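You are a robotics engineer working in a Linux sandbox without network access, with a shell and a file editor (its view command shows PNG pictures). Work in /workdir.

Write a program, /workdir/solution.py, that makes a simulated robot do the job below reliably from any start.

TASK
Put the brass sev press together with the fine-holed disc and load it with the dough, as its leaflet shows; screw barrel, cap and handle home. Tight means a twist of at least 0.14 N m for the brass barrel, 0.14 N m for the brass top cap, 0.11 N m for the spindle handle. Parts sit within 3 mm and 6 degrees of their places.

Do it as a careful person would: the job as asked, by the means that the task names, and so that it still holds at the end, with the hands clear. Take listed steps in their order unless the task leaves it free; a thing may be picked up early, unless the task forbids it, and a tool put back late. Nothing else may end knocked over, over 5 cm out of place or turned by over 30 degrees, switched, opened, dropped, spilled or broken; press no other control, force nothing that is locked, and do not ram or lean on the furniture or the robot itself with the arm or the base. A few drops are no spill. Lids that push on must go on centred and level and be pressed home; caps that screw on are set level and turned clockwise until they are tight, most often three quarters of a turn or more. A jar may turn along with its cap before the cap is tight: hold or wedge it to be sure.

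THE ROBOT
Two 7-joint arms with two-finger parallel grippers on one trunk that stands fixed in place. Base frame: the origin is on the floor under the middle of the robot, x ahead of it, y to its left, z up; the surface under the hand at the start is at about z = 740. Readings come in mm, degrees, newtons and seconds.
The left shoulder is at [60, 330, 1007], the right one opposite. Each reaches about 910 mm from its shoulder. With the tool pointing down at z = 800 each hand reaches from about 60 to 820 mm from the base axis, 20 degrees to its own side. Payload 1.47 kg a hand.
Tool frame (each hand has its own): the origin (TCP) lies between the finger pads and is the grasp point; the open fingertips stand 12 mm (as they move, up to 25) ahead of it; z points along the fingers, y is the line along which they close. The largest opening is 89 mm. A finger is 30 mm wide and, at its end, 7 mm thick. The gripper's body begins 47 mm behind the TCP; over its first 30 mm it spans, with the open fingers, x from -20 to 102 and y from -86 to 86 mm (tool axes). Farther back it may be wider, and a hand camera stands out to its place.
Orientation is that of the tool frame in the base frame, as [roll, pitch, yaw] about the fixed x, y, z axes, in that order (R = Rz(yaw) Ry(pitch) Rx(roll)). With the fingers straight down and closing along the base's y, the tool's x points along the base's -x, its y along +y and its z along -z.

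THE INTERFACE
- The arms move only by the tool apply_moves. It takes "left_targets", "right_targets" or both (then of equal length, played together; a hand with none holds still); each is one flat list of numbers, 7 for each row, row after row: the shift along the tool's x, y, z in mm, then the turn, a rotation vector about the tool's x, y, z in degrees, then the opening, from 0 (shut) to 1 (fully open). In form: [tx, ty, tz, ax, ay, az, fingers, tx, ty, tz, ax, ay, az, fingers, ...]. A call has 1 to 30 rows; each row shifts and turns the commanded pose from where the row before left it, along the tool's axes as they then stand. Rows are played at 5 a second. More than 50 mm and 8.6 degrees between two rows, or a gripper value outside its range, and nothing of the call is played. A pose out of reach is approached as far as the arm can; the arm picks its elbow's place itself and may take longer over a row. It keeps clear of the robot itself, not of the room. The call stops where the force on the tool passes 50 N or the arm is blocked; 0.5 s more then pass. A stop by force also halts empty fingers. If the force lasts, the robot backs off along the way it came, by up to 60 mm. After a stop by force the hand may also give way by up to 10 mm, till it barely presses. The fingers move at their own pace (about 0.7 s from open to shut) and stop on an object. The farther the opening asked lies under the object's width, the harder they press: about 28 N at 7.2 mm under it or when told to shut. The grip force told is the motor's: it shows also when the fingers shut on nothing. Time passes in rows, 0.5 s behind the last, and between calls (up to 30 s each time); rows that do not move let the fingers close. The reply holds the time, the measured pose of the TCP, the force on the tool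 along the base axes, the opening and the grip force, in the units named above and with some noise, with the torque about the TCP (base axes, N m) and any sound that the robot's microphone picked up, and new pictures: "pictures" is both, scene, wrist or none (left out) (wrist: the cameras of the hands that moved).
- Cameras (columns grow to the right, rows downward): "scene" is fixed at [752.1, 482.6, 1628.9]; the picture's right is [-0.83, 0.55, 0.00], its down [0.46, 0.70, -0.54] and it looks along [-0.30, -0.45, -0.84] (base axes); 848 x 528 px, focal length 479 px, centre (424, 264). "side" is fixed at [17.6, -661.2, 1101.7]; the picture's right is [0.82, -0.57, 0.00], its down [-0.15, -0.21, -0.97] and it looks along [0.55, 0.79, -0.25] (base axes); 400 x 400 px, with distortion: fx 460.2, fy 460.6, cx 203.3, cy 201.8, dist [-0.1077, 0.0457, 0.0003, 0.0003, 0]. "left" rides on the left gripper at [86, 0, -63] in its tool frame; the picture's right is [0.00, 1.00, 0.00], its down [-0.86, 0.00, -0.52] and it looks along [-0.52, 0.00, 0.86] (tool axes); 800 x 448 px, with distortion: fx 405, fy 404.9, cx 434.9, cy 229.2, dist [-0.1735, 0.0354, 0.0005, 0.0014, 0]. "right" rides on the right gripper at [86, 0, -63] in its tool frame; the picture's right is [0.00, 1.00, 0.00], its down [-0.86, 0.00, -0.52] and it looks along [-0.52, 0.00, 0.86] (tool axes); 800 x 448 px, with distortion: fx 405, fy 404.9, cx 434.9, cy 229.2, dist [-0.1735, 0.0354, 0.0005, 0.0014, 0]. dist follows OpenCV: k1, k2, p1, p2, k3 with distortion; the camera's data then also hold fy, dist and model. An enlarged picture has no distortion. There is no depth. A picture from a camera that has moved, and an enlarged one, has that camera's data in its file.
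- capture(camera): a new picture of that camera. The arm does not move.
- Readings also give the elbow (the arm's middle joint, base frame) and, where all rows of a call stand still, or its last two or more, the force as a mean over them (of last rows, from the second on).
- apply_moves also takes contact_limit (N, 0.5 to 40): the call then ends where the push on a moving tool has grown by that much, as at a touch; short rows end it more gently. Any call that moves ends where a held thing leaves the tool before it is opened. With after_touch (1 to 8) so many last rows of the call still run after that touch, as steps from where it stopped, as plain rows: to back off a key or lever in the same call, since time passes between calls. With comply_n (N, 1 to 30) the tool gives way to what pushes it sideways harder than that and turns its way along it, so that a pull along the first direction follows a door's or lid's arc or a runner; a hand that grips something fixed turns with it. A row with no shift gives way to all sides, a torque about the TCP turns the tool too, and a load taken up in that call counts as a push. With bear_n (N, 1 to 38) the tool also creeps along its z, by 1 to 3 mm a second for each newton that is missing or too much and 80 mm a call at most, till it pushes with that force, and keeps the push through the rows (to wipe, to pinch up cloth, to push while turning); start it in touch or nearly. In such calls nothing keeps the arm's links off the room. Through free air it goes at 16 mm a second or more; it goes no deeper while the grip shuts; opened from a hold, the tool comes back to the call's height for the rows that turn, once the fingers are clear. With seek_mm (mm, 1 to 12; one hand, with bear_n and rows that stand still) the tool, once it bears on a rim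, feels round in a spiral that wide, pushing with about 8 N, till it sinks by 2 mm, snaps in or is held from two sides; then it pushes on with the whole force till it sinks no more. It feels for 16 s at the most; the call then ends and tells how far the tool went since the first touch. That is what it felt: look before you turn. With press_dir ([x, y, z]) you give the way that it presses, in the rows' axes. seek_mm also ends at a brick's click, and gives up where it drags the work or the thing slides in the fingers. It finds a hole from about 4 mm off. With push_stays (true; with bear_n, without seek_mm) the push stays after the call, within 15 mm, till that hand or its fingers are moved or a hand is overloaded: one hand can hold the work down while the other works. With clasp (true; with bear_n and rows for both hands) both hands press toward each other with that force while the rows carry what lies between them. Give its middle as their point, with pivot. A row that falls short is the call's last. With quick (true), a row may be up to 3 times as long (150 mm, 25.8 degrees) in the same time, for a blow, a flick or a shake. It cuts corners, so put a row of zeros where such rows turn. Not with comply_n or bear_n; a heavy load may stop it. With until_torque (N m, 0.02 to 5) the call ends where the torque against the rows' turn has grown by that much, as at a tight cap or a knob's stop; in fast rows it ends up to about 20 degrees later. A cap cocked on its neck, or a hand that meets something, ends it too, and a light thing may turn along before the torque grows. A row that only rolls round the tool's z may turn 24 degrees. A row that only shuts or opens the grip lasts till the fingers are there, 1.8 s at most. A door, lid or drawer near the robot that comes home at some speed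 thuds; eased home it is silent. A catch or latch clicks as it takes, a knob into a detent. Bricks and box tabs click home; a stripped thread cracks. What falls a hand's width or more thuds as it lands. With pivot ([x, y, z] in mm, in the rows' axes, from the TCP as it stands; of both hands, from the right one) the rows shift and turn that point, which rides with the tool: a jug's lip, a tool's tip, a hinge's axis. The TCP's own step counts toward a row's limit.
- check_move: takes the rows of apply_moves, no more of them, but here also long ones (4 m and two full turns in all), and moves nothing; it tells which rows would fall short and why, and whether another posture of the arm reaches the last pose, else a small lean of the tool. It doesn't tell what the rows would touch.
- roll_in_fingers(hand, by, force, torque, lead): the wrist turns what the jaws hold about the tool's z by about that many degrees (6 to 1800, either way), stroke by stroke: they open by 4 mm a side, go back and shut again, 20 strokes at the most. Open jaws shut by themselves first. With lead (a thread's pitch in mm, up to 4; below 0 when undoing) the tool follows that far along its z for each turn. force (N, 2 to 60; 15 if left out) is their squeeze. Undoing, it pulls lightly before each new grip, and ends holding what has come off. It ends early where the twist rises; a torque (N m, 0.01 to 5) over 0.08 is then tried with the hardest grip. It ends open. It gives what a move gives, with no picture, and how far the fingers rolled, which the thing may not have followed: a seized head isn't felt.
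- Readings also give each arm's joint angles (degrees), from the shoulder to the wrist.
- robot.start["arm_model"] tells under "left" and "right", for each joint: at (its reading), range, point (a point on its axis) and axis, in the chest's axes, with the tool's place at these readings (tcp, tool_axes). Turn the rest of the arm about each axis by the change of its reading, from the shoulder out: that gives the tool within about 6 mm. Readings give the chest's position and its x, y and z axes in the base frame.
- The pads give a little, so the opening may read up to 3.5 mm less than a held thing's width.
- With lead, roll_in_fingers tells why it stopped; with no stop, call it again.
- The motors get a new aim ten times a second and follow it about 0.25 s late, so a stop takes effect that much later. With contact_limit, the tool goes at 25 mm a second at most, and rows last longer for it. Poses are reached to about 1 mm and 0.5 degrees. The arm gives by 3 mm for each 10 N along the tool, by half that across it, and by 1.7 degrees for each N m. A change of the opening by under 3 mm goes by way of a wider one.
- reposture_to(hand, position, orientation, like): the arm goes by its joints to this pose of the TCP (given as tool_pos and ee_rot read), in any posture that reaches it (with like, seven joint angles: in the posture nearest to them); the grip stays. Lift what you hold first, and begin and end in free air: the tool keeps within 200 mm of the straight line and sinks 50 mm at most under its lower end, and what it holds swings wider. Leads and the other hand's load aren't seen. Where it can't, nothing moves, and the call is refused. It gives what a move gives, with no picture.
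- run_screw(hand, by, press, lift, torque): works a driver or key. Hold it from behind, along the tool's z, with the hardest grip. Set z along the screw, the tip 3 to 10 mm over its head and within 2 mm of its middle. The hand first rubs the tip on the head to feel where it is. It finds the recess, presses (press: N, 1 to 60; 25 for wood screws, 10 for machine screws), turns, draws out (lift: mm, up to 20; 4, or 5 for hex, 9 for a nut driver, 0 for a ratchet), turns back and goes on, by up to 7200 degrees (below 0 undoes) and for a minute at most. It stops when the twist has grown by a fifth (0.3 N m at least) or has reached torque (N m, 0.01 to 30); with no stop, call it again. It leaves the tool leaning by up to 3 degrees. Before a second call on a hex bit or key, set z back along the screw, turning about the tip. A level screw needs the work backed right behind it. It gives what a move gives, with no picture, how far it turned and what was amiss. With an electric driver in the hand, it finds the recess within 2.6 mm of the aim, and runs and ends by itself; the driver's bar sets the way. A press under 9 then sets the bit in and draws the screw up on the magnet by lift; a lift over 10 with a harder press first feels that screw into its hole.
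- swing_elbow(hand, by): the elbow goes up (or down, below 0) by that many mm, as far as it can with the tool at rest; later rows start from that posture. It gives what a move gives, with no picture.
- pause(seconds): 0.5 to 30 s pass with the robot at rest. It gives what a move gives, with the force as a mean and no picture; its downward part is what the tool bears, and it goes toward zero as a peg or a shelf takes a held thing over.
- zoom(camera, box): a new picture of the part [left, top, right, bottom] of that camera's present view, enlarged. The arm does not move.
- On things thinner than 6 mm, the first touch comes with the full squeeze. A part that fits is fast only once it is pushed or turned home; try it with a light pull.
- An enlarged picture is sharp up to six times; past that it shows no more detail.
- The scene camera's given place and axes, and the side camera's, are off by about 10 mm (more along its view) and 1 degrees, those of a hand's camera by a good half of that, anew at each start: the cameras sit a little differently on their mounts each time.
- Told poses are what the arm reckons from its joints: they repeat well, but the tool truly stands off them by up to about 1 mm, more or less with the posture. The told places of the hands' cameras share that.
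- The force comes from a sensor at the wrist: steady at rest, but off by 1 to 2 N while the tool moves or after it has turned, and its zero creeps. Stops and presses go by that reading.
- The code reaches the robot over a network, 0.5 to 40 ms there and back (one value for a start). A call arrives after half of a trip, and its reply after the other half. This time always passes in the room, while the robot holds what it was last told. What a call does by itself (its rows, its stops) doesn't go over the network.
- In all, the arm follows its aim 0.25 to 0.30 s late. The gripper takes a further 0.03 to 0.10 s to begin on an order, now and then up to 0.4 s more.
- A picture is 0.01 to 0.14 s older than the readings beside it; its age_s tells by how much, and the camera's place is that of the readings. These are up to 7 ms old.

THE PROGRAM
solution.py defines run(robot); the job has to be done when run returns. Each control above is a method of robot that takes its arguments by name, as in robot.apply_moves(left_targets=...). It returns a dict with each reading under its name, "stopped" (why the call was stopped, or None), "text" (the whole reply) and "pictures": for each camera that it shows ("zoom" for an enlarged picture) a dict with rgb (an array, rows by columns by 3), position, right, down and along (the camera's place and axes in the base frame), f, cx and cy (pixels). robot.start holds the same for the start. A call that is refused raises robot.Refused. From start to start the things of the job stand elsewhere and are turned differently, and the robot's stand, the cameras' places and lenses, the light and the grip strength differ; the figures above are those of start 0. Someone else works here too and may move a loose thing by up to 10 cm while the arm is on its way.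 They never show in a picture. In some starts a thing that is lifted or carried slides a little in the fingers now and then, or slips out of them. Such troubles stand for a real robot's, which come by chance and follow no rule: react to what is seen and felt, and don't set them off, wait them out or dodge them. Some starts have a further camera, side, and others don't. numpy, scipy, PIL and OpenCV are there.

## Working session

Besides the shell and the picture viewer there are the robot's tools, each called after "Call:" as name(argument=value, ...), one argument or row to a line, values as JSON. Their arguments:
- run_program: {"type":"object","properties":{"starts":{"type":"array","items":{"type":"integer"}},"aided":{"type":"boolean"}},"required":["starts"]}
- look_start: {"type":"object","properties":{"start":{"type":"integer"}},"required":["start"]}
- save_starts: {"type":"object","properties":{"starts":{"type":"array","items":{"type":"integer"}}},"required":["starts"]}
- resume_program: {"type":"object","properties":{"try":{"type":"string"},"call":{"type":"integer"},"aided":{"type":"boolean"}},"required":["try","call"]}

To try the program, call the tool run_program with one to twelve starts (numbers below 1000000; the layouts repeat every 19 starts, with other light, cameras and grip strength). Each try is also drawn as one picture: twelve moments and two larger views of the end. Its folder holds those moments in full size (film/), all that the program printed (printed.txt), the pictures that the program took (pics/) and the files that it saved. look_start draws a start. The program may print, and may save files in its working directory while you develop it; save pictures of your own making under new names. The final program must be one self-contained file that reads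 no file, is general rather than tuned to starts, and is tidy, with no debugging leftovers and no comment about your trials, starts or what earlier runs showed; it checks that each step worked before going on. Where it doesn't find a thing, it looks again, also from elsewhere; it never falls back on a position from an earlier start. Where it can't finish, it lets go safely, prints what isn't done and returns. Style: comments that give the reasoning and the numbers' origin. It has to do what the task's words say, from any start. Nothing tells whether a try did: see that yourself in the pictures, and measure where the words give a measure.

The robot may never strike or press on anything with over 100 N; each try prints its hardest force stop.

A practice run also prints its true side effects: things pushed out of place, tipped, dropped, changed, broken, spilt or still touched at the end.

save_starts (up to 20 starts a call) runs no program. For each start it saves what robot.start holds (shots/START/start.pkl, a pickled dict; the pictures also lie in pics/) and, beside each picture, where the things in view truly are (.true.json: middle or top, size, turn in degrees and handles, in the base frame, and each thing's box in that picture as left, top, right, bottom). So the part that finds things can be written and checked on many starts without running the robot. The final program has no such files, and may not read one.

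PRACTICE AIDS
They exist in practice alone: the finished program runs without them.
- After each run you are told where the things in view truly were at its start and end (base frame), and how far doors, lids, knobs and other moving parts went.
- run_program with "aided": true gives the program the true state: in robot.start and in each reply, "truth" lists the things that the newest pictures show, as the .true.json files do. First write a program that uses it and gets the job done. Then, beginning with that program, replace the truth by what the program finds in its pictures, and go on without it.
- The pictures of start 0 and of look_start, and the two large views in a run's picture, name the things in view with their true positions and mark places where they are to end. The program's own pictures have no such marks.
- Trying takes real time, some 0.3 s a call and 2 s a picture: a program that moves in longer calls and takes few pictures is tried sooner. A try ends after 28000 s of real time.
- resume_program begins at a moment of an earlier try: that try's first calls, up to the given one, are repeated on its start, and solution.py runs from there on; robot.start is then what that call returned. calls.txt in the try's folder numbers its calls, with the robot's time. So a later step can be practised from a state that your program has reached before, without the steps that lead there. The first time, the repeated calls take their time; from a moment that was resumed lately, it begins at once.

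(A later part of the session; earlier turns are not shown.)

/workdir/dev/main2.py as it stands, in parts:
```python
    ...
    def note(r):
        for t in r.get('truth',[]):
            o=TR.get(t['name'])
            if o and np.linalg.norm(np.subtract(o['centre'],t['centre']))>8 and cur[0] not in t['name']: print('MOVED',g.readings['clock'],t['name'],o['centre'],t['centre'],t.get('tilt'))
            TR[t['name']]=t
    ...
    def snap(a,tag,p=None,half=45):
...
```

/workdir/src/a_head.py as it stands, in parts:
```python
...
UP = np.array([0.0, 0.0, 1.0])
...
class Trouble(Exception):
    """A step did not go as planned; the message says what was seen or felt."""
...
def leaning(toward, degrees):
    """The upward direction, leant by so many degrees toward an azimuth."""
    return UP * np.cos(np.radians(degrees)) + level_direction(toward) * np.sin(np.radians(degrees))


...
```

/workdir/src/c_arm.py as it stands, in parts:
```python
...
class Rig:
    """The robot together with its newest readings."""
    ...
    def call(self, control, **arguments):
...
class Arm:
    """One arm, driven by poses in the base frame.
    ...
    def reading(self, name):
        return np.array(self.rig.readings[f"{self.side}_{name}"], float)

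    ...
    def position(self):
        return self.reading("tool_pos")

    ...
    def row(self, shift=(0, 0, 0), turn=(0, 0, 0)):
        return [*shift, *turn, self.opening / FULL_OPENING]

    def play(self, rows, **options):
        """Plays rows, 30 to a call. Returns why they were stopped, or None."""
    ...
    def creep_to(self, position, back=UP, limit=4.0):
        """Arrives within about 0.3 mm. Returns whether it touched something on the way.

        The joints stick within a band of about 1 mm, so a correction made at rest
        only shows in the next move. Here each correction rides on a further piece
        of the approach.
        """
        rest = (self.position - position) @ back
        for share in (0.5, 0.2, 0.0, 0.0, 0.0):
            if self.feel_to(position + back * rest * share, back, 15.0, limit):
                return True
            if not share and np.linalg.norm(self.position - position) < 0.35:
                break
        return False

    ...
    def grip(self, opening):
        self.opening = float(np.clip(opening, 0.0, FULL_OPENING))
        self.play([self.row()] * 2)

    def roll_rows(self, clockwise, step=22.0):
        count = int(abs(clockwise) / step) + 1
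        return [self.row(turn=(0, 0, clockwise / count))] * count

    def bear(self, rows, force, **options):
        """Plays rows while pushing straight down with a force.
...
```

```bash
cd /workdir && cat dev/main2.py; cat pr.sh; ls runs/012_start0 runs/012_start0/* | head -80
```

```text
import pickle
LOG=[]; TR={}
def P(*a): print(*[np.round(x,2).tolist() if isinstance(x,(np.ndarray,float)) else x for x in a])
def run(robot):
    try: job(robot)
    except Trouble as e: print('TROUBLE',e)
    finally: pickle.dump(LOG,open('log.pkl','wb'))
    print('.'*2100)
def job(robot):
    g=Rig(robot); L,R=Arm(g,'left'),Arm(g,'right')
    def note(r):
        for t in r.get('truth',[]):
            o=TR.get(t['name'])
            if o and np.linalg.norm(np.subtract(o['centre'],t['centre']))>8 and cur[0] not in t['name']: print('MOVED',g.readings['clock'],t['name'],o['centre'],t['centre'],t.get('tilt'))
            TR[t['name']]=t
    cur=['xx']; note(robot.start)
    T=lambda n:[t for k,t in TR.items() if n in k][0]
    C=lambda n:np.array(T(n)['centre'])
    def S(n): t=T(n); return (n,t['centre'],t['yaw'],t['tilt'])
    def snap(a,tag,p=None,half=45):
        if p is None: r=g.call('capture',camera=a.side); pic=r['pictures'][a.side]
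        else:
            k=robot.start['pictures'][a.side]
            d=a.axes.T@(p-a.position)-[86,0,-63]; z=d@[-.515,0,.857]
            u=k['cx']+k['f']*d[1]/z; v=k['cy']+k['f']*(d@[-.857,0,-.515])/z; h=half*k['f']/z
            r=g.call('zoom',camera=a.side,box=[int(max(0,u-h)),int(max(0,v-h)),int(min(800,u+h)),int(min(448,v+h))]); pic=r['pictures']['zoom']
        note(r); pic=dict(pic); pic['rgb']=cv2.imencode('.png',pic['rgb'])[1]
        LOG.append(dict(tag=tag,side=a.side,pic=pic,pos=a.position,axes=a.axes,width=a.width,truth=dict(TR),t=g.readings['clock']))
    def aim(a,target,az,el,dist):
        back=leaning(az,59-el); ax=tool_axes(az,back)
        p=target+leaning(az,90-el)*dist-ax@[86,0,-63]
        a.move(p,wrap(az-a.bearing(p)),back)
    def park(a):
        a.rise(1000); p=np.array([380,a.sign*330+ring[1]*.6,1040.]); a.move(p,a.sign*90)
    other=lambda a:R if a is L else L
    b=C('board'); ring=C('ring')+[0,0,11]
    for a,dy in ((L,240),(R,-240),(L,70)):
        a.move(np.array([b[0]+70,b[1]+dy,1050]),-a.sign*140,leaning(0,22)); snap(a,'survey'); P('survey',a.reading('joint angles'),a.reading('elbow'))
    park(L); R.move(np.array([b[0]+70,b[1]-70,1050]),140,leaning(0,22)); snap(R,'survey')
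    for a in (R,L):
        for h,off in ((-130,(0,0,130)),(-60,(35,0,170)),(10,(0,-30,120)),(85,(0,0,70))):
            ring=C('ring')+[0,0,11]
            a.move(ring+off,a.sign*h); snap(a,'calib',ring)
        ring=C('ring')+[0,0,11]
        a.grip(52); a.move(ring+[0,0,32]); t=a.feel_to(ring+[0,0,14],speed=5,limit=2.5); P('touch',t,a.position[2]-tip_reach(a.width),a.reading('force')); snap(a,'touch',ring,40)
        a.rise(900); a.grip(89); park(a)
    def take(a,n,tipz,w,squeeze):
        for i in range(3):
            cur[0]='xx'
            for k in range(2):
                c=C(n); top=T(n)['foot_top_z'][1]
                if T(n)['tilt']>40: raise Trouble('lying '+str(S(n)))
                back=UP
                if T(n)['tilt']>5:
                    d=c-b; back=leaning(azimuth([np.sign(d[0]),0]) if abs(d[0])-170>abs(d[1])-320 else 90*np.sign(d[1]),T(n)['tilt'])
                def cost(h):
                    ax=tool_axes(h+a.bearing(c)); m=0
                    for o in ('ring','barrel','dough','piston','cap','spindle','star','slotted'):
                        if o!=n:
                            d=np.abs(ax.T@(C(o)-c))[:2]-[15,w/2+28]; m+=max(0,45-np.linalg.norm(np.maximum(d,0)))
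                            d=np.abs(ax.T@(C(o)-c)-[86,0,0])[:2]-[16,16]
                            if T(o)['foot_top_z'][1]>820: m+=max(0,50-np.linalg.norm(np.maximum(d,0)))
                    return m+abs(h-a.sign*90)/40+max(0,(c+86*ax[:,0]-b)[0]-170)/5
                h=min(range(-130,131,10),key=cost)
                if n=='spindle': h=wrap(-90-a.bearing(c))
                a.rise(940); 
                p=c+back*(top-c[2]+100); a.move(np.array([*p[:2],max(p[2],940)]),h,back); a.move(p,h,back); snap(a,'hover '+n,c,60)
                if np.linalg.norm(C(n)-c)<3: break
            cur[0]=n
            a.grip(w+18); p=c+back*(tipz+tip_reach(w))
            if a.feel_to(p+back*8,back) or a.creep_to(p,back): P('TOUCHED',a.position)
            snap(a,'around '+n,c,45); a.grip(squeeze); P('grip',n,a.width,a.reading('grasp_force'),a.position-p,g.readings['clock'])
            try:
                a.rise(c[2]+tipz+tip_reach(w)+(140 if n!='fine' else 110)); snap(a,'lifted '+n,a.position+a.axes[:,2]*(tipz+tip_reach(w)),50); P('  lifted',a.axes.T@(C(n)-a.position)-[0,0,tipz+tip_reach(w)],T(n)['tilt'])
                a.move(np.array([*C('ring')[:2],a.position[2]]),a.sign*85)
                if a.width>w-3.5 and a.reading('grasp_force')>2: return
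            except Trouble as e: P('STOP',e)
            snap(a,'lost'); note(g.call('capture',camera='scene')); note(g.call('capture',camera='side')); P('DROP',S(n),a.position,g.readings['clock'])
        raise Trouble('no grip')
    def above(a,n,z,tipz,w):
        r=C('ring'); p=np.array([r[0],r[1],z]); o=other(a)
        a.move(p+[0,0,8]); a.creep_to(p); c=p-UP*(tipz+tip_reach(w)); low=T(n)['size'][2]/2
        aim(o,c-UP*low*.4,o.sign*90,30,330)
        snap(a,'held '+n,c,50); snap(o,'watch '+n,c-UP*10,max(45,low+25)); P('  above',a.axes.T@(C(n)-a.position)-[0,0,tipz+tip_reach(w)],T(n)['tilt'],a.position-p)
        e=C(n)-c
        if np.linalg.norm(e)>2: p=p-e; a.creep_to(p)
        return p
    def after(a,n,z):
        p=np.array([*C('ring')[:2],z]); a.rise(z+100); a.grip(89); snap(a,'after '+n,p); snap(other(a),'wafter '+n,p,60); P('after',S(n),S('ring'),g.readings['clock'])
    def screw(a,n,w,force,hard,thr):
        park(other(a)); total=0
        def regrip(by):
            a.grip(89 if n=='spindle' else w+12); z=a.position[2]
            a.play([a.row((0,0,-5))]+a.roll_rows(-by)); note(g.call('capture',camera='side'))
            a.feel_to(np.array([*C('ring')[:2],z+1.5 if n!='spindle' else T(n)['foot_top_z'][1]+3])); a.grip(0)
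            if abs(a.width-w)>2.5: raise Trouble('width %.1f'%a.width)
        if n!='spindle': regrip(140-a.wrist)
        while total<3200:
            if a.wrist<-90: regrip(180 if n=='spindle' else 140-a.wrist); first=True
            elif total==0: first=True
            w0=a.wrist; s=a.bear([a.row()]*(4 if first else 0)+a.roll_rows(59,12),force,until_torque=thr,push_stays=w0-59>=-90); first=False
            total+=w0-a.wrist
            if s:
                P('stop',n,total,a.position,s[25:50],a.reading('moment')[2])
                a.bear([a.row()]*4+a.roll_rows(12,1.5)+[a.row()]*2,hard,push_stays=True); m=a.reading('moment')[2]; f=a.reading('force')
                a.bear([a.row()]*4,2); a.play([a.row()]*2); m1=a.reading('moment')[2]; a.grip(w+14); m2=a.reading('moment')[2]
                note(g.call('capture',camera='side')); P('  twist',m-m1,m-m2,f,a.position,S(n),S('ring')); first=True
                if m-m2>.1: return
                a.grip(0)
        raise Trouble('never tight')
    def hand(n):
        a=min((L,R),key=lambda a:np.linalg.norm(C(n)-a.shoulder)); park(other(a)); return a
    a=hand('fine'); take(a,'fine',-3,49,43); p=above(a,'fine',790+tip_reach(49),-3,49); a.creep_to(p-UP*3.5); a.grip(60); after(a,'fine',780)
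    a=hand('barrel'); take(a,'barrel',37,50,0); p=above(a,'barrel',897,37,50); a.feel_to(p-UP*16,speed=8); P('set',a.position)
    if a.position[2]>p[2]-9: a.bear([a.row()]*5,10,seek_mm=3); P('seek',a.position)
    screw(a,'barrel',50,28,35,.12); after(a,'barrel',865)
    a=hand('dough'); take(a,'dough',19,40,35); p=above(a,'dough',948,19,40); t=a.feel_to(np.array([*p[:2],871+tip_reach(40)]),limit=3); P('in',t,a.position); a.grip(52); after(a,'dough',860)
    aim(a,np.array([*p[:2],834]),a.sign*60,85,200); snap(a,'into dough',np.array([*p[:2],850]),35)
    a=hand('piston'); take(a,'piston',4.5,14,0); p=above(a,'piston',917,4.5,14); a.creep_to(p-UP*4); t=a.feel_to(np.array([*p[:2],896]),speed=10,limit=3); P('in',t,a.position); a.grip(24); after(a,'piston',860)
    a=hand('cap'); take(a,'cap',5.5,21,0); p=above(a,'cap',919,5.5,21); a.feel_to(p-UP*18,speed=8); P('set',a.position)
    if a.position[2]>p[2]-10: a.bear([a.row()]*5,10,seek_mm=3); P('seek',a.position)
    screw(a,'cap',21,28,35,.12); after(a,'cap',880)
    a=hand('spindle'); take(a,'spindle',30,16,0); p=above(a,'spindle',997,30,16); a.feel_to(p-UP*24,speed=8); P('set',a.position)
    if a.position[2]>p[2]-10: a.bear([a.row()]*5,10,seek_mm=3); P('seek',a.position)
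    screw(a,'spindle',16,10,13,.09); after(a,'spindle',940); park(a)
sed 's/\.0\b//g; s/ \[\]//; s/, /,/g; s/stopped in row//' "$@"
runs/012_start0/calls.txt
runs/012_start0/film.png
runs/012_start0/log.pkl
runs/012_start0/printed.txt
runs/012_start0/solution.py

runs/012_start0:
calls.txt
film
film.png
log.pkl
pics
printed.txt
solution.py

runs/012_start0/film:
00_0s.png
01_20s.png
02_37s.png
03_59s.png
04_78s.png
05_97s.png
06_124s.png
07_147s.png
08_172s.png
09_203s.png
10_238s.png
11_272s.png

runs/012_start0/pics:
000_left.json
000_left.png
000_right.json
000_right.png
000_scene.json
000_scene.png
000_side.json
000_side.png
002_left.json
002_left.png
004_right.json
004_right.png
007_left.json
007_left.png
013_right.json
013_right.png
015_zoom.json
015_zoom.png
018_zoom.json
018_zoom.png
020_zoom.json
020_zoom.png
023_zoom.json
023_zoom.png
028_zoom.json
028_zoom.png
037_zoom.json
037_zoom.png
040_zoom.json
040_zoom.png
042_zoom.json
042_zoom.png
045_zoom.json
045_zoom.png
050_zoom.json
050_zoom.png
059_zoom.json
059_zoom.png
068_zoom.json
068_zoom.png
072_zoom.json
072_zoom.png
083_zoom.json
083_zoom.png
084_zoom.json
084_zoom.png
094_zoom.json
094_zoom.png
095_zoom.json
095_zoom.png
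```

```bash
cd /workdir && cut -c1-200 runs/012_start3/calls.txt | tail -30; cat runs/012_start3/printed.txt | cut -c1-250 | head -40
```

```text
95 132.4 s apply_moves
96 132.4 s zoom
97 134.1 s apply_moves
98 136.1 s apply_moves
99 136.1 s zoom
100 137.6 s apply_moves
101 139.1 s apply_moves
102 140.0 s apply_moves
103 140.8 s apply_moves
104 141.5 s apply_moves
105 143.4 s apply_moves
106 143.4 s zoom
107 143.4 s zoom
108 146.0 s apply_moves
109 146.9 s apply_moves
110 148.7 s apply_moves
111 149.8 s apply_moves
112 152.3 s apply_moves
113 152.3 s capture
114 153.1 s apply_moves
115 154.7 s apply_moves
116 157.1 s apply_moves
117 158.6 s apply_moves
118 160.1 s apply_moves
119 161.9 s apply_moves
120 163.4 s apply_moves
121 166.3 s apply_moves
122 166.3 s capture
123 169.9 s apply_moves
124 171.4 s apply_moves
survey [21.9, 9.4, -17.8, 90.7, 4.5, 102.4, -143.4] [155.9, 308.8, 1288.2]
survey [68.8, 25.0, -70.9, 86.5, 22.8, 107.2, -159.2] [157.1, -217.9, 1264.9]
survey [28.9, 18.3, -7.1, 78.5, 10.4, 103.7, -145.3] [187.2, 266.9, 1269.0]
touch True 785.88 [-0.2, 0.0, 0.6]
touch True 785.68 [-0.3, 0.2, 0.5]
grip fine 48.4 13.6 [0.2, 0.6, 0.23] 92.3
  lifted [-0.99, 1.26, -0.68] 1
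  above [-2.16, 0.75, -0.18] 0 [0.8, 0.1, 0.83]
after ('fine', [477.0, 9.0, 773.0], -88.0, 0) ('ring', [477.0, 9.0, 775.0], 178.0, 0) 114.9
grip barrel 49.6 28.4 [0.2, 0.3, 0.48] 134.1
  lifted [0.07, -0.1, -0.02] 1
  above [-0.03, -0.17, -0.82] 1 [-0.1, 0.0, -0.2]
set [476.9, 8.5, 885.4]
MOVED 166.3 brass foot ring [476.0, 9.0, 775.0] [452.0, -60.0, 780.0] 92
MOVED 166.3 fine-holed disc [476.0, 10.0, 773.0] [453.0, -61.0, 779.0] 92
TROUBLE width 0.0
```

View /workdir/runs/012_start3/film.png

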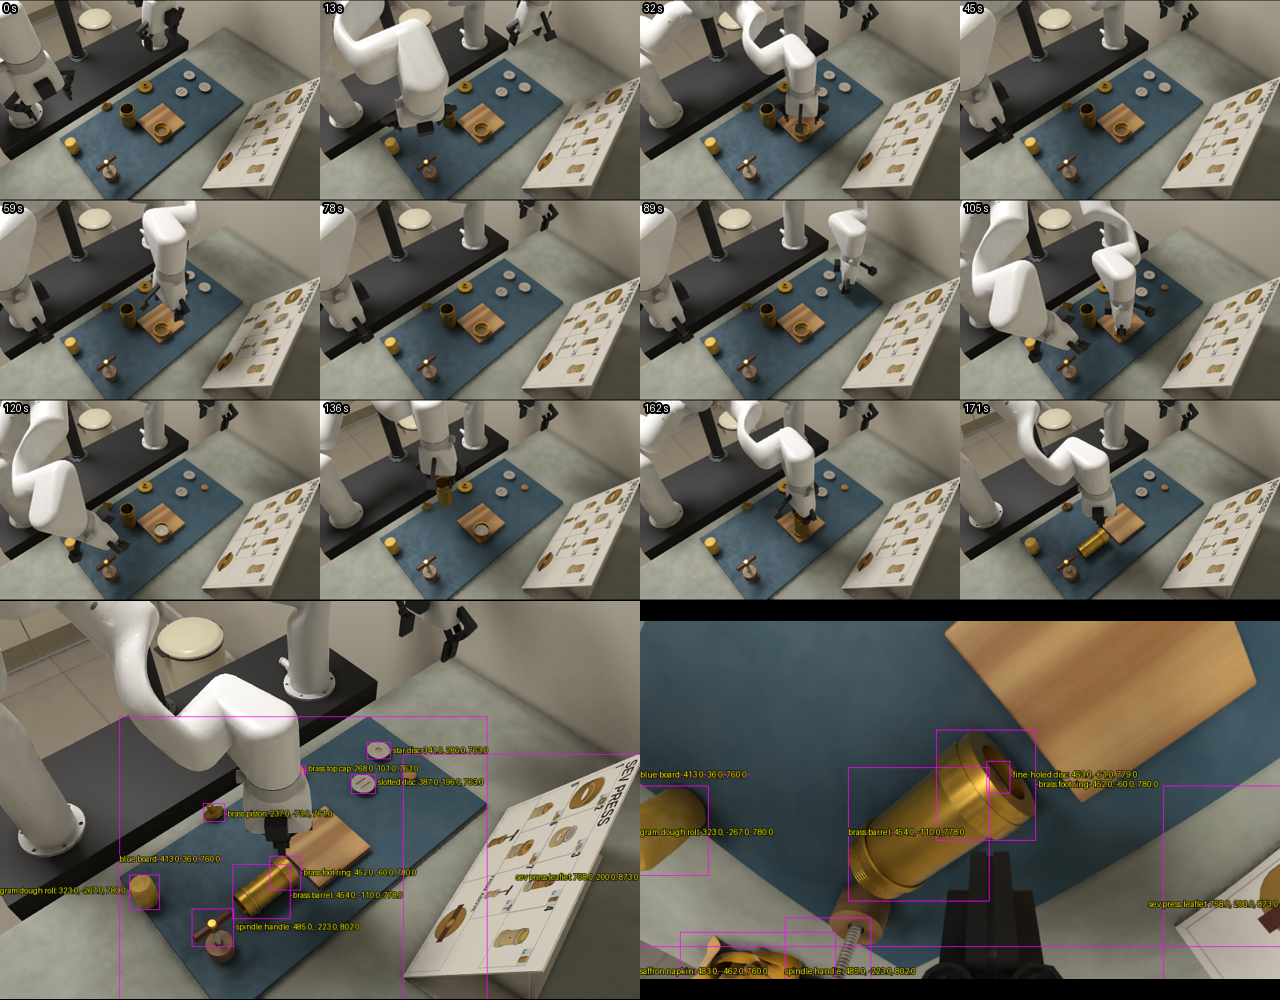

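```bash
cd /workdir && cat > dev/x1.py <<'EOF'
def P(*a): print(*[np.round(x,2).tolist() if isinstance(x,(np.ndarray,float)) else x for x in a])
def run(robot):
    g=Rig(robot)
    import pickle
    if 'arm_model' not in robot.start: print('no arm model', list(robot.start))
    a=Arm(g,'right'); a.opening=0
    def st(t):
        P(t,a.position,a.reading('ee_rot'),a.wrist,a.width,a.reading('force'),a.reading('moment')[2])
    def tr():
        r=g.call('capture',camera='scene'); P([(t['name'][6:10],t['centre'],t['yaw'],t['tilt']) for t in r['truth'] if 'ring' in t['name'] or 'barrel' in t['name']])
    st('0'); tr()
    for i in range(4):
        s=a.bear([a.row()]*(4 if i==0 else 0)+a.roll_rows(59,12),28,until_torque=.12,push_stays=i<3); st('b'); print(s); tr()
    a.grip(62); st('open'); tr()
    s=a.play([a.row((0,0,-5))]+a.roll_rows(-(140-a.wrist))); st('rolled'); print(s); tr()
EOF
cat src/a_head.py src/c_arm.py dev/x1.py > solution.py
```

```text
(no output)
```

Call:
resume_program(
  try="012_start3",
  call=115,
  aided=true,
)

```text
start 3: the program ran to its end; ended at 166 s after 13 calls; force stops 0; side effects: none; picture: runs/013_start3/film.png
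truly, at the start (base frame, mm): brass foot ring middle [477.0, 9.0, 775.0], turned 178.0 degrees; fine-holed disc middle [431.0, 287.0, 763.0], turned -90.0 degrees; gram dough roll middle [323.0, -267.0, 780.0], turned 33.0 degrees; brass piston middle [237.0, -73.0, 761.0], turned -93.0 degrees; brass barrel middle [361.0, -52.0, 797.0], turned -42.0 degrees; brass top cap middle [268.0, 101.0, 763.0], turned -168.0 degrees; spindle handle middle [485.0, -223.0, 802.0], turned -90.0 degrees; slotted disc middle [387.0, 196.0, 763.0], turned -90.0 degrees; blue board middle [413.0, 36.0, 760.0], turned -90.0 degrees; star disc middle [341.0, 286.0, 763.0], turned -90.0 degrees; saffron napkin middle [483.0, -462.0, 760.0], its own corners [[573.0, -387.0, 741.0], [464.0, -417.0, 741.0], [414.0, -450.0, 741.0], [534.0, -529.0, 744.0]], 23% lying open
truly, at the end (base frame, mm): brass foot ring middle [452.0, -60.0, 780.0], turned 179.0 degrees; fine-holed disc middle [452.0, -61.0, 779.0], turned 3.0 degrees; gram dough roll middle [323.0, -267.0, 780.0], turned 33.0 degrees; brass piston middle [237.0, -73.0, 761.0], turned -93.0 degrees; brass barrel middle [453.0, -110.0, 778.0], turned -177.0 degrees; brass top cap middle [268.0, 101.0, 763.0], turned -168.0 degrees; spindle handle middle [485.0, -223.0, 802.0], turned -90.0 degrees; blue board middle [413.0, 36.0, 760.0], turned -90.0 degrees; slotted disc middle [387.0, 196.0, 763.0], turned -90.0 degrees; star disc middle [341.0, 286.0, 763.0], turned -90.0 degrees; sev press leaflet middle [758.0, 200.0, 873.0], turned -76.0 degrees
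0 [476.3, 8.9, 887.2] [179.8, 0.2, 140.6] 126.8 50.0 [0.5, 0.2, 0.0] 0.01
[('foot', [476.0, 9.0, 775.0], 178.0, 0), ('barr', [476.0, 9.0, 826.0], -41.0, 0)]
b [476.0, 8.1, 881.2] [179.8, -0.9, 81.6] 72.5 50.0 [-3.4, 0.5, 28.5] 0.0
None
[('foot', [476.0, 10.0, 775.0], 178.0, 0), ('barr', [476.0, 10.0, 826.0], -101.0, 0)]
b [475.2, 8.8, 880.8] [-179.9, -0.9, 22.9] 16.9 50.0 [-7.8, 0.6, 30.9] -0.03
None
[('foot', [476.0, 10.0, 775.0], 178.0, 0), ('barr', [476.0, 10.0, 826.0], -160.0, 0)]
b [475.4, 9.6, 880.6] [-179.6, -0.2, -36.2] -39.7 50.0 [-2.5, 4.2, 28.6] -0.01
None
[('foot', [476.0, 9.0, 775.0], 178.0, 0), ('barr', [476.0, 9.0, 825.0], 141.0, 0)]
b [476.5, 10.0, 880.4] [-179.8, 0.9, -95.4] -96.4 50.0 [0.8, 6.0, 26.3] -0.01
None
[('foot', [477.0, 9.0, 775.0], 177.0, 0), ('barr', [477.0, 9.0, 825.0], 82.0, 0)]
open [476.7, 10.0, 880.5] [-179.9, 0.9, -95.4] -96.6 61.6 [-0.3, 0.2, 0.6] -0.02
[('foot', [477.0, 9.0, 775.0], 177.0, 0), ('barr', [477.0, 9.0, 825.0], 82.0, 0)]
rolled [471.6, 5.6, 867.8] [-180.0, 0.1, 141.4] 120.9 61.6 [-0.3, 0.5, -0.1] 0.0
None
[('foot', [452.0, -60.0, 780.0], 179.0, 92), ('barr', [453.0, -110.0, 778.0], -177.0, 92)]
```

```bash
cd /workdir && cat > dev/x1.py <<'EOF'
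def P(*a): print(*[np.round(x,1).tolist() if isinstance(x,(np.ndarray,float)) else x for x in a])
def run(robot):
    g=Rig(robot)
    a=Arm(g,'right'); a.opening=0
    def st(t):
        P(t,a.position,a.wrist,a.reading('force'))
    st('0')
    def probe():
        a.play([a.row()]*2); st(' still')
        a.play([a.row((0,0,-.2))]+[a.row()]*2); st(' up.2')
        a.play([a.row((0,0,-.2))]+[a.row()]*2); st(' up.2')
    a.bear([a.row()]*4+a.roll_rows(20,12),28); st('A nostay'); probe()
    a.bear([a.row()]*4+a.roll_rows(20,12),28,push_stays=True); st('B stay'); a.bear(a.roll_rows(20,12),28); st('B nostay'); probe()
    a.bear([a.row()]*4,2); st('light'); probe()
    a.bear([a.row()]*4+a.roll_rows(20,12),28,push_stays=True); st('C stay'); probe()
    a.bear([a.row()]*4+a.roll_rows(20,12),28,push_stays=True); st('D stay'); a.bear([a.row()]*4,2); st('D light'); probe()
EOF
cat src/a_head.py src/c_arm.py dev/x1.py > solution.py
```

```text
(no output)
```

Call:
resume_program(
  try="012_start3",
  call=115,
  aided=true,
)

```text
start 3: the program ran to its end; ended at 181 s after 22 calls; force stops 0; side effects: press barrel is still touched; picture: runs/014_start3/film.png
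truly, at the start (base frame, mm): brass foot ring middle [477.0, 9.0, 775.0], turned 178.0 degrees; fine-holed disc middle [431.0, 287.0, 763.0], turned -90.0 degrees; gram dough roll middle [323.0, -267.0, 780.0], turned 33.0 degrees; brass piston middle [237.0, -73.0, 761.0], turned -93.0 degrees; brass barrel middle [361.0, -52.0, 797.0], turned -42.0 degrees; brass top cap middle [268.0, 101.0, 763.0], turned -168.0 degrees; spindle handle middle [485.0, -223.0, 802.0], turned -90.0 degrees; slotted disc middle [387.0, 196.0, 763.0], turned -90.0 degrees; blue board middle [413.0, 36.0, 760.0], turned -90.0 degrees; star disc middle [341.0, 286.0, 763.0], turned -90.0 degrees; saffron napkin middle [483.0, -462.0, 760.0], its own corners [[573.0, -387.0, 741.0], [464.0, -417.0, 741.0], [414.0, -450.0, 741.0], [534.0, -529.0, 744.0]], 23% lying open
truly, at the end (base frame, mm): brass foot ring middle [476.0, 9.0, 775.0], turned 178.0 degrees; gram dough roll middle [323.0, -267.0, 780.0], turned 33.0 degrees; brass piston middle [237.0, -73.0, 761.0], turned -93.0 degrees; brass barrel middle [476.0, 9.0, 826.0], turned -142.0 degrees; brass top cap middle [268.0, 101.0, 763.0], turned -168.0 degrees; spindle handle middle [485.0, -223.0, 802.0], turned -90.0 degrees; blue board middle [413.0, 36.0, 760.0], turned -90.0 degrees; slotted disc middle [387.0, 196.0, 763.0], turned -90.0 degrees; star disc middle [341.0, 286.0, 763.0], turned -90.0 degrees; sev press leaflet middle [758.0, 200.0, 873.0], turned -76.0 degrees
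0 [476.3, 8.9, 887.2] 126.8 [0.5, 0.2, 0.0]
A nostay [476.7, 8.2, 881.5] 108.6 [-2.0, 1.2, 28.4]
 still [476.7, 8.2, 881.5] 108.7 [-2.0, 1.3, 28.4]
 up.2 [476.5, 7.9, 881.4] 108.3 [-4.3, -0.3, 29.9]
 up.2 [476.5, 7.9, 881.4] 108.3 [-4.3, -0.3, 29.8]
B stay [476.0, 7.8, 881.3] 89.9 [-5.3, -1.1, 30.8]
B nostay [475.5, 7.7, 881.2] 71.1 [-4.5, -0.2, 30.5]
 still [475.5, 7.7, 881.2] 71.0 [-4.6, 0.1, 30.6]
 up.2 [475.5, 7.7, 881.2] 70.8 [-3.8, 0.1, 29.0]
 up.2 [475.5, 7.7, 881.2] 70.8 [-3.9, 0.2, 29.1]
light [475.5, 8.0, 881.3] 70.1 [-0.1, 0.7, 1.3]
 still [475.5, 8.0, 881.3] 70.1 [-0.2, 0.7, 1.0]
 up.2 [475.5, 8.0, 881.3] 70.1 [-0.2, 0.7, 0.9]
 up.2 [475.5, 8.0, 881.4] 70.1 [-0.2, 0.7, 1.1]
C stay [475.2, 7.7, 881.1] 52.2 [-5.8, -0.3, 30.4]
 still [475.3, 7.7, 881.1] 52.2 [-6.0, -0.6, 30.5]
 up.2 [475.3, 7.8, 881.1] 51.5 [-5.5, -0.9, 30.2]
 up.2 [475.4, 7.8, 881.1] 51.5 [-5.6, -0.8, 30.0]
D stay [475.0, 8.1, 881.0] 32.9 [-5.5, -0.2, 30.4]
D light [475.1, 8.3, 881.0] 32.3 [-0.4, 0.1, 1.8]
 still [475.1, 8.3, 881.0] 32.3 [-0.3, 0.1, 1.4]
 up.2 [475.1, 8.3, 881.0] 32.2 [-0.4, 0.0, 1.4]
 up.2 [475.1, 8.3, 881.0] 32.2 [-0.5, 0.0, 1.4]
```

```bash
cd /workdir && python - <<'EOF'
s=open('dev/main2.py').read()
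s=s.replace("""        back=leaning(az,59-el); ax""","""        back=leaning(az,max(0,59-el)); ax""")
s=s.replace("a.sign*60,85,200)","a.sign*60,76,200)")
s=s.replace("""            a.grip(89 if n=='spindle' else w+12); z=a.position[2]
            a.play([a.row((0,0,-5))]+a.roll_rows(-by)); note(g.call('capture',camera='side'))
""","""            a.bear([a.row()]*4,2)
            a.grip(89 if n=='spindle' else w+12); z=a.position[2]
            a.play([a.row((0,0,-5))])
            if a.position[2]<z+2.5: raise Trouble('no lift')
            a.play(a.roll_rows(-by)); snap(a,'regrip '+n,a.position-UP*20,45)
""")
s=s.replace("until_torque=thr,push_stays=w0-59>=-90)","until_torque=thr,push_stays=True)")
s=s.replace("note(g.call('capture',camera='side')); P('  twist'","snap(a,'tight '+n,a.position-UP*20,45); P('  twist'")
s=s.replace("note(g.call('capture',camera='side')); P('DROP'","P('DROP'")
open('dev/main2.py','w').write(s)
s=open('src/c_arm.py').read()
s=s.replace("(0.5, 0.2, 0.0, 0.0, 0.0)","(0.5, 0.2, 0.0, 0.0, 0.0, 0.0, 0.0, 0.0)")
open('src/c_arm.py','w').write(s)
EOF
cat src/a_head.py src/c_arm.py dev/main2.py > solution.py
```

```text
(no output)
```

Call:
run_program(
  starts=[0,3,7,12,16,24],
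  aided=true,
)

```text
start 0: the program ran to its end; ended at 267 s after 210 calls; force stops 0; side effects: none; picture: runs/015_start0/film.png
truly, at the start (base frame, mm): brass foot ring middle [433.0, 91.0, 775.0], turned -90.0 degrees; fine-holed disc middle [423.0, 341.0, 763.0], turned -90.0 degrees; gram dough roll middle [552.0, -224.0, 780.0], turned -80.0 degrees; brass piston middle [413.0, -219.0, 762.0], turned 158.0 degrees; brass barrel middle [521.0, 180.0, 797.0], turned -164.0 degrees; brass top cap middle [516.0, -68.0, 763.0], turned -21.0 degrees; spindle handle middle [473.0, -169.0, 802.0], turned -90.0 degrees; slotted disc middle [378.0, 251.0, 763.0], turned -90.0 degrees; blue board middle [403.0, 91.0, 760.0], turned -90.0 degrees; star disc middle [333.0, 341.0, 763.0], turned -90.0 degrees; sev press leaflet middle [722.0, 302.0, 873.0], turned -81.0 degrees; saffron napkin middle [483.0, -412.0, 760.0], its own corners [[573.0, -337.0, 741.0], [464.0, -367.0, 741.0], [414.0, -400.0, 741.0], [534.0, -479.0, 744.0]], 23% lying open
truly, at the end (base frame, mm): brass foot ring middle [432.0, 91.0, 775.0], turned -92.0 degrees; fine-holed disc middle [432.0, 91.0, 773.0], turned -173.0 degrees; gram dough roll middle [432.0, 92.0, 804.0], turned -39.0 degrees; brass piston middle [413.0, -219.0, 762.0], turned 158.0 degrees; brass barrel middle [432.0, 91.0, 822.0], turned 174.0 degrees; brass top cap middle [516.0, -68.0, 763.0], turned -21.0 degrees; spindle handle middle [473.0, -169.0, 802.0], turned -90.0 degrees; blue board middle [403.0, 91.0, 760.0], turned -90.0 degrees; slotted disc middle [378.0, 251.0, 763.0], turned -90.0 degrees; star disc middle [333.0, 341.0, 763.0], turned -90.0 degrees; sev press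 leaflet middle [722.0, 302.0, 873.0], turned -81.0 degrees
er ('barrel', [432.0, 91.0, 822.0], 174.0, 0) ('ring', [432.0, 91.0, 775.0], -92.0, 0) 217.8
grip dough 39.2 13.8 [-0.4, -0.3, -0.09] 244.6
  lifted [-0.54, 0.33, 0.01] 0
  above [0.17, -0.53, -0.29] 0 [-0.6, 0.6, -0.4]
in False [432.0, 91.0, 894.7]
after ('dough', [432.0, 92.0, 804.0], -39.0, 0) ('ring', [432.0, 91.0, 775.0], -92.0, 0) 265.1
TROUBLE the right hand fell short of [413. 124. 965.]
.....................................................................................................................................................................................................................................................................................................................................................................................................................................................................................................................................................................................................................................................................................................................................................................................................................................................................................................................................................................................................................................................................................................................................................................................................................................................................................................................................................................................................................................................................................................................................................................................................................................................................................................................................................................................................................................................................................................................................................................................................................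...............................................................................................................................................................

start 3: the program ran to its end; ended at 255 s after 202 calls; force stops 0; side effects: none; picture: runs/015_start3/film.png
truly, at the start (base frame, mm): brass foot ring middle [477.0, 9.0, 775.0], turned 178.0 degrees; fine-holed disc middle [431.0, 287.0, 763.0], turned -90.0 degrees; gram dough roll middle [323.0, -267.0, 780.0], turned 33.0 degrees; brass piston middle [237.0, -73.0, 761.0], turned -93.0 degrees; brass barrel middle [361.0, -52.0, 797.0], turned -42.0 degrees; brass top cap middle [268.0, 101.0, 763.0], turned -168.0 degrees; spindle handle middle [485.0, -223.0, 802.0], turned -90.0 degrees; slotted disc middle [387.0, 196.0, 763.0], turned -90.0 degrees; blue board middle [413.0, 36.0, 760.0], turned -90.0 degrees; star disc middle [341.0, 286.0, 763.0], turned -90.0 degrees; saffron napkin middle [483.0, -462.0, 760.0], its own corners [[573.0, -387.0, 741.0], [464.0, -417.0, 741.0], [414.0, -450.0, 741.0], [534.0, -529.0, 744.0]], 23% lying open
truly, at the end (base frame, mm): brass foot ring middle [477.0, 7.0, 775.0], turned 176.0 degrees; fine-holed disc middle [476.0, 8.0, 773.0], turned -91.0 degrees; gram dough roll middle [477.0, 7.0, 804.0], turned 56.0 degrees; brass piston middle [237.0, -73.0, 761.0], turned -93.0 degrees; brass barrel middle [477.0, 7.0, 822.0], turned -40.0 degrees; brass top cap middle [268.0, 101.0, 763.0], turned -168.0 degrees; spindle handle middle [485.0, -223.0, 802.0], turned -90.0 degrees; star disc middle [341.0, 286.0, 763.0], turned -90.0 degrees; slotted disc middle [387.0, 196.0, 763.0], turned -90.0 degrees; blue board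 middle [413.0, 36.0, 760.0], turned -90.0 degrees
6.0, 0)
after ('barrel', [477.0, 7.0, 822.0], -40.0, 0) ('ring', [477.0, 7.0, 775.0], 176.0, 0) 210.7
grip dough 38.4 10.7 [0.1, 0.2, 0.21] 228.0
  lifted [0.9, -0.19, -0.29] 0
  above [0.28, -0.29, 0.51] 0 [-0.4, 0.0, 0.4]
in False [476.8, 7.4, 894.1]
after ('dough', [477.0, 7.0, 804.0], 56.0, 0) ('ring', [477.0, 7.0, 775.0], 176.0, 0) 248.0
TROUBLE the right hand fell short of [180. -73. 868.]
..............................................................................................................................................................................................................................................................................................................................................................................................................................................................................................................................................................................................................................................................................................................................................................................................................................................................................................................................................................................................................................................................................................................................................................................................................................................................................................................................................................................................................................................................................................................................................................................................................................................................................................................................................................................................................................................................................................................................................................................................................................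......................................................................................................................................................

start 7: the program ran to its end; ended at 143 s after 101 calls; force stops 0; side effects: none; picture: runs/015_start7/film.png
truly, at the start (base frame, mm): brass foot ring middle [501.0, -11.0, 775.0], turned -130.0 degrees; fine-holed disc middle [468.0, 267.0, 763.0], turned -88.0 degrees; gram dough roll middle [376.0, -262.0, 780.0], turned 149.0 degrees; brass piston middle [390.0, -6.0, 762.0], turned 126.0 degrees; brass barrel middle [514.0, 177.0, 797.0], turned 123.0 degrees; brass top cap middle [636.0, -223.0, 762.0], turned 39.0 degrees; spindle handle middle [533.0, -241.0, 802.0], turned -88.0 degrees; slotted disc middle [426.0, 176.0, 763.0], turned -88.0 degrees; blue board middle [455.0, 16.0, 760.0], turned -88.0 degrees; star disc middle [378.0, 264.0, 763.0], turned -88.0 degrees; saffron napkin middle [533.0, -462.0, 760.0], its own corners [[623.0, -387.0, 741.0], [514.0, -417.0, 741.0], [464.0, -450.0, 741.0], [584.0, -529.0, 744.0]], 23% lying open; sev press leaflet middle [807.0, 215.0, 873.0], turned -90.0 degrees
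truly, at the end (base frame, mm): brass foot ring middle [500.0, -10.0, 775.0], turned -130.0 degrees; fine-holed disc middle [500.0, -11.0, 773.0], turned -91.0 degrees; gram dough roll middle [376.0, -262.0, 780.0], turned 149.0 degrees; brass piston middle [390.0, -6.0, 762.0], turned 126.0 degrees; brass barrel middle [531.0, -56.0, 797.0], turned 5.0 degrees; brass top cap middle [636.0, -223.0, 762.0], turned 39.0 degrees; spindle handle middle [533.0, -241.0, 802.0], turned -88.0 degrees; blue board middle [455.0, 16.0, 760.0], turned -88.0 degrees; slotted disc middle [426.0, 176.0, 763.0], turned -88.0 degrees; star disc middle [378.0, 264.0, 763.0], turned -88.0 degrees; saffron napkin middle [533.0, -462.0, 760.0], its own corners [[623.0, -387.0, 741.0], [514.0, -417.0, 741.0], [464.0, -450.0, 741.0], [584.0, -529.0, 744.0]], 23% lying open; sev press leaflet middle [807.0, 215.0, 873.0], turned -90.0 degrees
 12.6 [-0.5, 1.0, -0.07] 96.9
  lifted [-0.17, -0.37, -0.47] 1
  above [0.09, 0.28, -0.57] 1 [-0.2, 0.2, 0.43]
after ('fine', [501.0, -12.0, 773.0], -91.0, 0) ('ring', [501.0, -11.0, 775.0], -130.0, 0) 118.9
grip barrel 49.5 21.1 [-0.3, -0.1, -0.12] 136.4
  lifted [-0.41, 0.03, -0.22] 0
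TROUBLE stopped in row 4 (left hand): the held thing left the tool; the commanded pose is now the measured one
....................................................................................................................................................................................................................................................................................................................................................................................................................................................................................................................................................................................................................................................................................................................................................................................................................................................................................................................................................................................................................................................................................................................................................................................................................................................................................................................................................................................................................................................................................................................................................................................................................................................................................................................................................................................................................................................................................................................................................................................................................................................................................................................................................................................

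start 12: the program ran to its end; ended at 5 s after 3 calls; force stops 0; side effects: none; picture: runs/015_start12/film.png
truly, at the start (base frame, mm): brass foot ring middle [510.0, 162.0, 775.0], turned 13.0 degrees; fine-holed disc middle [529.0, 407.0, 763.0], turned -89.0 degrees; gram dough roll middle [388.0, 81.0, 780.0], turned 143.0 degrees; brass piston middle [416.0, 188.0, 762.0], turned -34.0 degrees; brass barrel middle [609.0, 334.0, 797.0], turned 67.0 degrees; brass top cap middle [517.0, -21.0, 763.0], turned -10.0 degrees; spindle handle middle [586.0, -102.0, 802.0], turned -89.0 degrees; slotted disc middle [485.0, 317.0, 763.0], turned -89.0 degrees; star disc middle [439.0, 406.0, 763.0], turned -89.0 degrees; blue board middle [512.0, 157.0, 760.0], turned -89.0 degrees; saffron napkin middle [583.0, -362.0, 760.0], its own corners [[673.0, -287.0, 741.0], [564.0, -317.0, 741.0], [514.0, -350.0, 741.0], [634.0, -429.0, 744.0]], 23% lying open
truly, at the end (base frame, mm): brass foot ring middle [510.0, 162.0, 775.0], turned 13.0 degrees; fine-holed disc middle [529.0, 407.0, 763.0], turned -89.0 degrees; gram dough roll middle [388.0, 81.0, 780.0], turned 143.0 degrees; brass piston middle [416.0, 188.0, 762.0], turned -34.0 degrees; brass barrel middle [609.0, 334.0, 797.0], turned 67.0 degrees; brass top cap middle [517.0, -21.0, 763.0], turned -10.0 degrees; spindle handle middle [586.0, -102.0, 802.0], turned -89.0 degrees; slotted disc middle [485.0, 317.0, 763.0], turned -89.0 degrees; star disc middle [439.0, 406.0, 763.0], turned -89.0 degrees; sev press leaflet middle [860.0, 315.0, 873.0], turned -89.0 degrees; blue board middle [512.0, 157.0, 760.0], turned -89.0 degrees; saffron napkin middle [583.0, -362.0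, 760.0], its own corners [[673.0, -287.0, 741.0], [564.0, -317.0, 741.0], [514.0, -350.0, 741.0], [634.0, -429.0, 744.0]], 23% lying open
survey [18.9, 42.0, -50.4, 52.9, 23.3, 117.0, -154.5] [282.1, 297.0, 1202.0]
TROUBLE the right hand fell short of [ 582.  -83. 1050.]
....................................................................................................................................................................................................................................................................................................................................................................................................................................................................................................................................................................................................................................................................................................................................................................................................................................................................................................................................................................................................................................................................................................................................................................................................................................................................................................................................................................................................................................................................................................................................................................................................................................................................................................................................................................................................................................................................................................................................................................................................................................................................................................................................................................................

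start 16: the program ran to its end; ended at 3 s after 1 calls; force stops 0; side effects: none; picture: runs/015_start16/film.png
truly, at the start (base frame, mm): brass foot ring middle [597.0, 48.0, 775.0], turned -135.0 degrees; fine-holed disc middle [585.0, 323.0, 763.0], turned -91.0 degrees; gram dough roll middle [400.0, -149.0, 780.0], turned 165.0 degrees; brass piston middle [602.0, -110.0, 762.0], turned 123.0 degrees; brass barrel middle [616.0, 184.0, 797.0], turned -34.0 degrees; brass top cap middle [385.0, 0.0, 761.0], turned 98.0 degrees; spindle handle middle [630.0, -187.0, 802.0], turned -91.0 degrees; slotted disc middle [539.0, 234.0, 763.0], turned -91.0 degrees; star disc middle [495.0, 324.0, 763.0], turned -91.0 degrees; blue board middle [563.0, 74.0, 760.0], turned -91.0 degrees; saffron napkin middle [633.0, -412.0, 760.0], its own corners [[723.0, -337.0, 741.0], [614.0, -367.0, 741.0], [564.0, -400.0, 741.0], [684.0, -479.0, 744.0]], 23% lying open
truly, at the end (base frame, mm): brass foot ring middle [597.0, 48.0, 775.0], turned -135.0 degrees; fine-holed disc middle [585.0, 323.0, 763.0], turned -91.0 degrees; gram dough roll middle [400.0, -149.0, 780.0], turned 165.0 degrees; brass piston middle [602.0, -110.0, 762.0], turned 123.0 degrees; brass barrel middle [616.0, 184.0, 797.0], turned -34.0 degrees; brass top cap middle [385.0, 0.0, 761.0], turned 98.0 degrees; spindle handle middle [630.0, -187.0, 802.0], turned -91.0 degrees; slotted disc middle [539.0, 234.0, 763.0], turned -91.0 degrees; star disc middle [495.0, 324.0, 763.0], turned -91.0 degrees; sev press leaflet middle [907.0, 265.0, 873.0], turned -91.0 degrees; blue board middle [563.0, 74.0, 760.0], turned -91.0 degrees; saffron napkin middle [633.0, -412.0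, 760.0], its own corners [[723.0, -337.0, 741.0], [614.0, -367.0, 741.0], [564.0, -400.0, 741.0], [684.0, -479.0, 744.0]], 23% lying open
TROUBLE the left hand fell short of [ 633.  314. 1050.]
....................................................................................................................................................................................................................................................................................................................................................................................................................................................................................................................................................................................................................................................................................................................................................................................................................................................................................................................................................................................................................................................................................................................................................................................................................................................................................................................................................................................................................................................................................................................................................................................................................................................................................................................................................................................................................................................................................................................................................................................................................................................................................................................................................................................

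start 24: the program ran to its end; ended at 7 s after 5 calls; force stops 0; side effects: none; picture: runs/015_start24/film.png
truly, at the start (base frame, mm): brass foot ring middle [552.0, 27.0, 775.0], turned -5.0 degrees; fine-holed disc middle [535.0, 250.0, 763.0], turned -90.0 degrees; gram dough roll middle [646.0, 57.0, 780.0], turned 113.0 degrees; brass piston middle [653.0, -134.0, 762.0], turned 50.0 degrees; brass barrel middle [418.0, 96.0, 797.0], turned -77.0 degrees; brass top cap middle [473.0, -155.0, 763.0], turned -33.0 degrees; spindle handle middle [585.0, -260.0, 802.0], turned -90.0 degrees; slotted disc middle [490.0, 160.0, 763.0], turned -90.0 degrees; star disc middle [445.0, 250.0, 763.0], turned -90.0 degrees; blue board middle [515.0, 0.0, 760.0], turned -90.0 degrees; sev press leaflet middle [832.0, 190.0, 873.0], turned -85.0 degrees
truly, at the end (base frame, mm): brass foot ring middle [552.0, 27.0, 775.0], turned -5.0 degrees; fine-holed disc middle [535.0, 250.0, 763.0], turned -90.0 degrees; gram dough roll middle [646.0, 57.0, 780.0], turned 113.0 degrees; brass piston middle [653.0, -134.0, 762.0], turned 50.0 degrees; brass barrel middle [418.0, 96.0, 797.0], turned -77.0 degrees; brass top cap middle [473.0, -155.0, 763.0], turned -33.0 degrees; spindle handle middle [585.0, -260.0, 802.0], turned -90.0 degrees; slotted disc middle [490.0, 160.0, 763.0], turned -90.0 degrees; sev press leaflet middle [832.0, 190.0, 873.0], turned -85.0 degrees; blue board middle [515.0, 0.0, 760.0], turned -90.0 degrees; star disc middle [445.0, 250.0, 763.0], turned -90.0 degrees; saffron napkin middle [583.0, -512.0, 760.0], its own corners [[673.0, -437.0, 741.0], [564.0, -467.0, 741.0], [514.0, -500.0, 741.0], [634.0, -579.0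, 744.0]], 23% lying open
survey [24.0, 39.4, -32.0, 50.0, 19.6, 117.0, -149.7] [272.9, 265.9, 1204.9]
survey [33.5, 45.8, -57.4, 49.1, 35.1, 121.2, -157.2] [275.8, -240.1, 1191.0]
TROUBLE the left hand fell short of [ 585.   70. 1050.]
....................................................................................................................................................................................................................................................................................................................................................................................................................................................................................................................................................................................................................................................................................................................................................................................................................................................................................................................................................................................................................................................................................................................................................................................................................................................................................................................................................................................................................................................................................................................................................................................................................................................................................................................................................................................................................................................................................................................................................................................................................................................................................................................................................................................
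```

```bash
cd /workdir; for d in runs/015_*; do echo == $d; sh pr.sh $d/printed.txt | grep -v '^\.\.\.\|^survey\|^touch' | cut -c1-170; done
```

```text
== runs/015_start0
grip fine 48.8 16.4 [-0.2,-0.5,0.03] 90.4
  lifted [0.21,-0.08,0.03] 1
  above [-0.17,0.3,-0.57] 1 [-0.1,0.3,0.43]
after ('fine',[433,91,773],-171,0) ('ring',[433,91,775],-90,0) 111.6
grip barrel 49.9 27.7 [-0.1,0,-0.12] 128
STOP  8 (left hand): the held thing left the tool; the commanded pose is now the measured one
DROP ('barrel',[522,180,797],-165,0) [521.4,180.8,996.4] 130.5
grip barrel 49.9 28.1 [0.3,-0.2,0.08] 145.2
  lifted [0.29,-0.41,-0.32] 0
  above [0.1,-0.55,-0.32] 0 [0.1,0.4,-0.7]
set [434,91.4,885.4]
stop barrel 705.9 [431.2,90.9,878] nd): the torque grew by t -0.02
  twist 0.39 0.44 [-6.3,3.1,37.6] [431.5,90.4,876.8] ('barrel',[432,91,822],174,0) ('ring',[432,91,775],-92,0)
after ('barrel',[432,91,822],174,0) ('ring',[432,91,775],-92,0) 217.8
grip dough 39.2 13.8 [-0.4,-0.3,-0.09] 244.6
  lifted [-0.54,0.33,0.01] 0
  above [0.17,-0.53,-0.29] 0 [-0.6,0.6,-0.4]
in False [432,91,894.7]
after ('dough',[432,92,804],-39,0) ('ring',[432,91,775],-92,0) 265.1
TROUBLE the right hand fell short of [413. 124. 965.]
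== runs/015_start12
TROUBLE the right hand fell short of [ 582.  -83. 1050.]
== runs/015_start16
TROUBLE the left hand fell short of [ 633.  314. 1050.]
== runs/015_start24
TROUBLE the left hand fell short of [ 585.   70. 1050.]
== runs/015_start3
grip fine 48.4 13.6 [0.4,0.6,0.03] 94.7
  lifted [-1.29,0.85,-0.66] 1
  above [-1.1,0.8,-0.37] 1 [0.2,-0.6,-0.37]
after ('fine',[477,10,773],-89,0) ('ring',[477,9,775],178,0) 114.9
grip barrel 49.6 28 [-0.3,0.3,-0.22] 136
  lifted [0.26,0.42,-1.12] 0
  above [0.48,0.64,-1.22] 1 [0.2,0,0.4]
set [476.6,8,884.9]
stop barrel 660.6 [476,6.2,877.8] and): the torque grew by  -0.03
  twist 0.23 0.22 [-7.3,-2.3,37] [477.2,6.8,876.6] ('barrel',[477,7,822],-40,0) ('ring',[477,7,775],176,0)
after ('barrel',[477,7,822],-40,0) ('ring',[477,7,775],176,0) 210.7
grip dough 38.4 10.7 [0.1,0.2,0.21] 228
  lifted [0.9,-0.19,-0.29] 0
  above [0.28,-0.29,0.51] 0 [-0.4,0,0.4]
in False [476.8,7.4,894.1]
after ('dough',[477,7,804],56,0) ('ring',[477,7,775],176,0) 248
TROUBLE the right hand fell short of [180. -73. 868.]
== runs/015_start7
MOVED 83.5 brass barrel [514,177,797] [547,221,798] 0
MOVED 94.9 brass barrel [547,221,798] [571,252,797] 0
grip fine 48.9 12.6 [-0.5,1,-0.07] 96.9
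  lifted [-0.17,-0.37,-0.47] 1
  above [0.09,0.28,-0.57] 1 [-0.2,0.2,0.43]
after ('fine',[501,-12,773],-91,0) ('ring',[501,-11,775],-130,0) 118.9
grip barrel 49.5 21.1 [-0.3,-0.1,-0.12] 136.4
  lifted [-0.41,0.03,-0.22] 0
TROUBLE  4 (left hand): the held thing left the tool; the commanded pose is now the measured one
```

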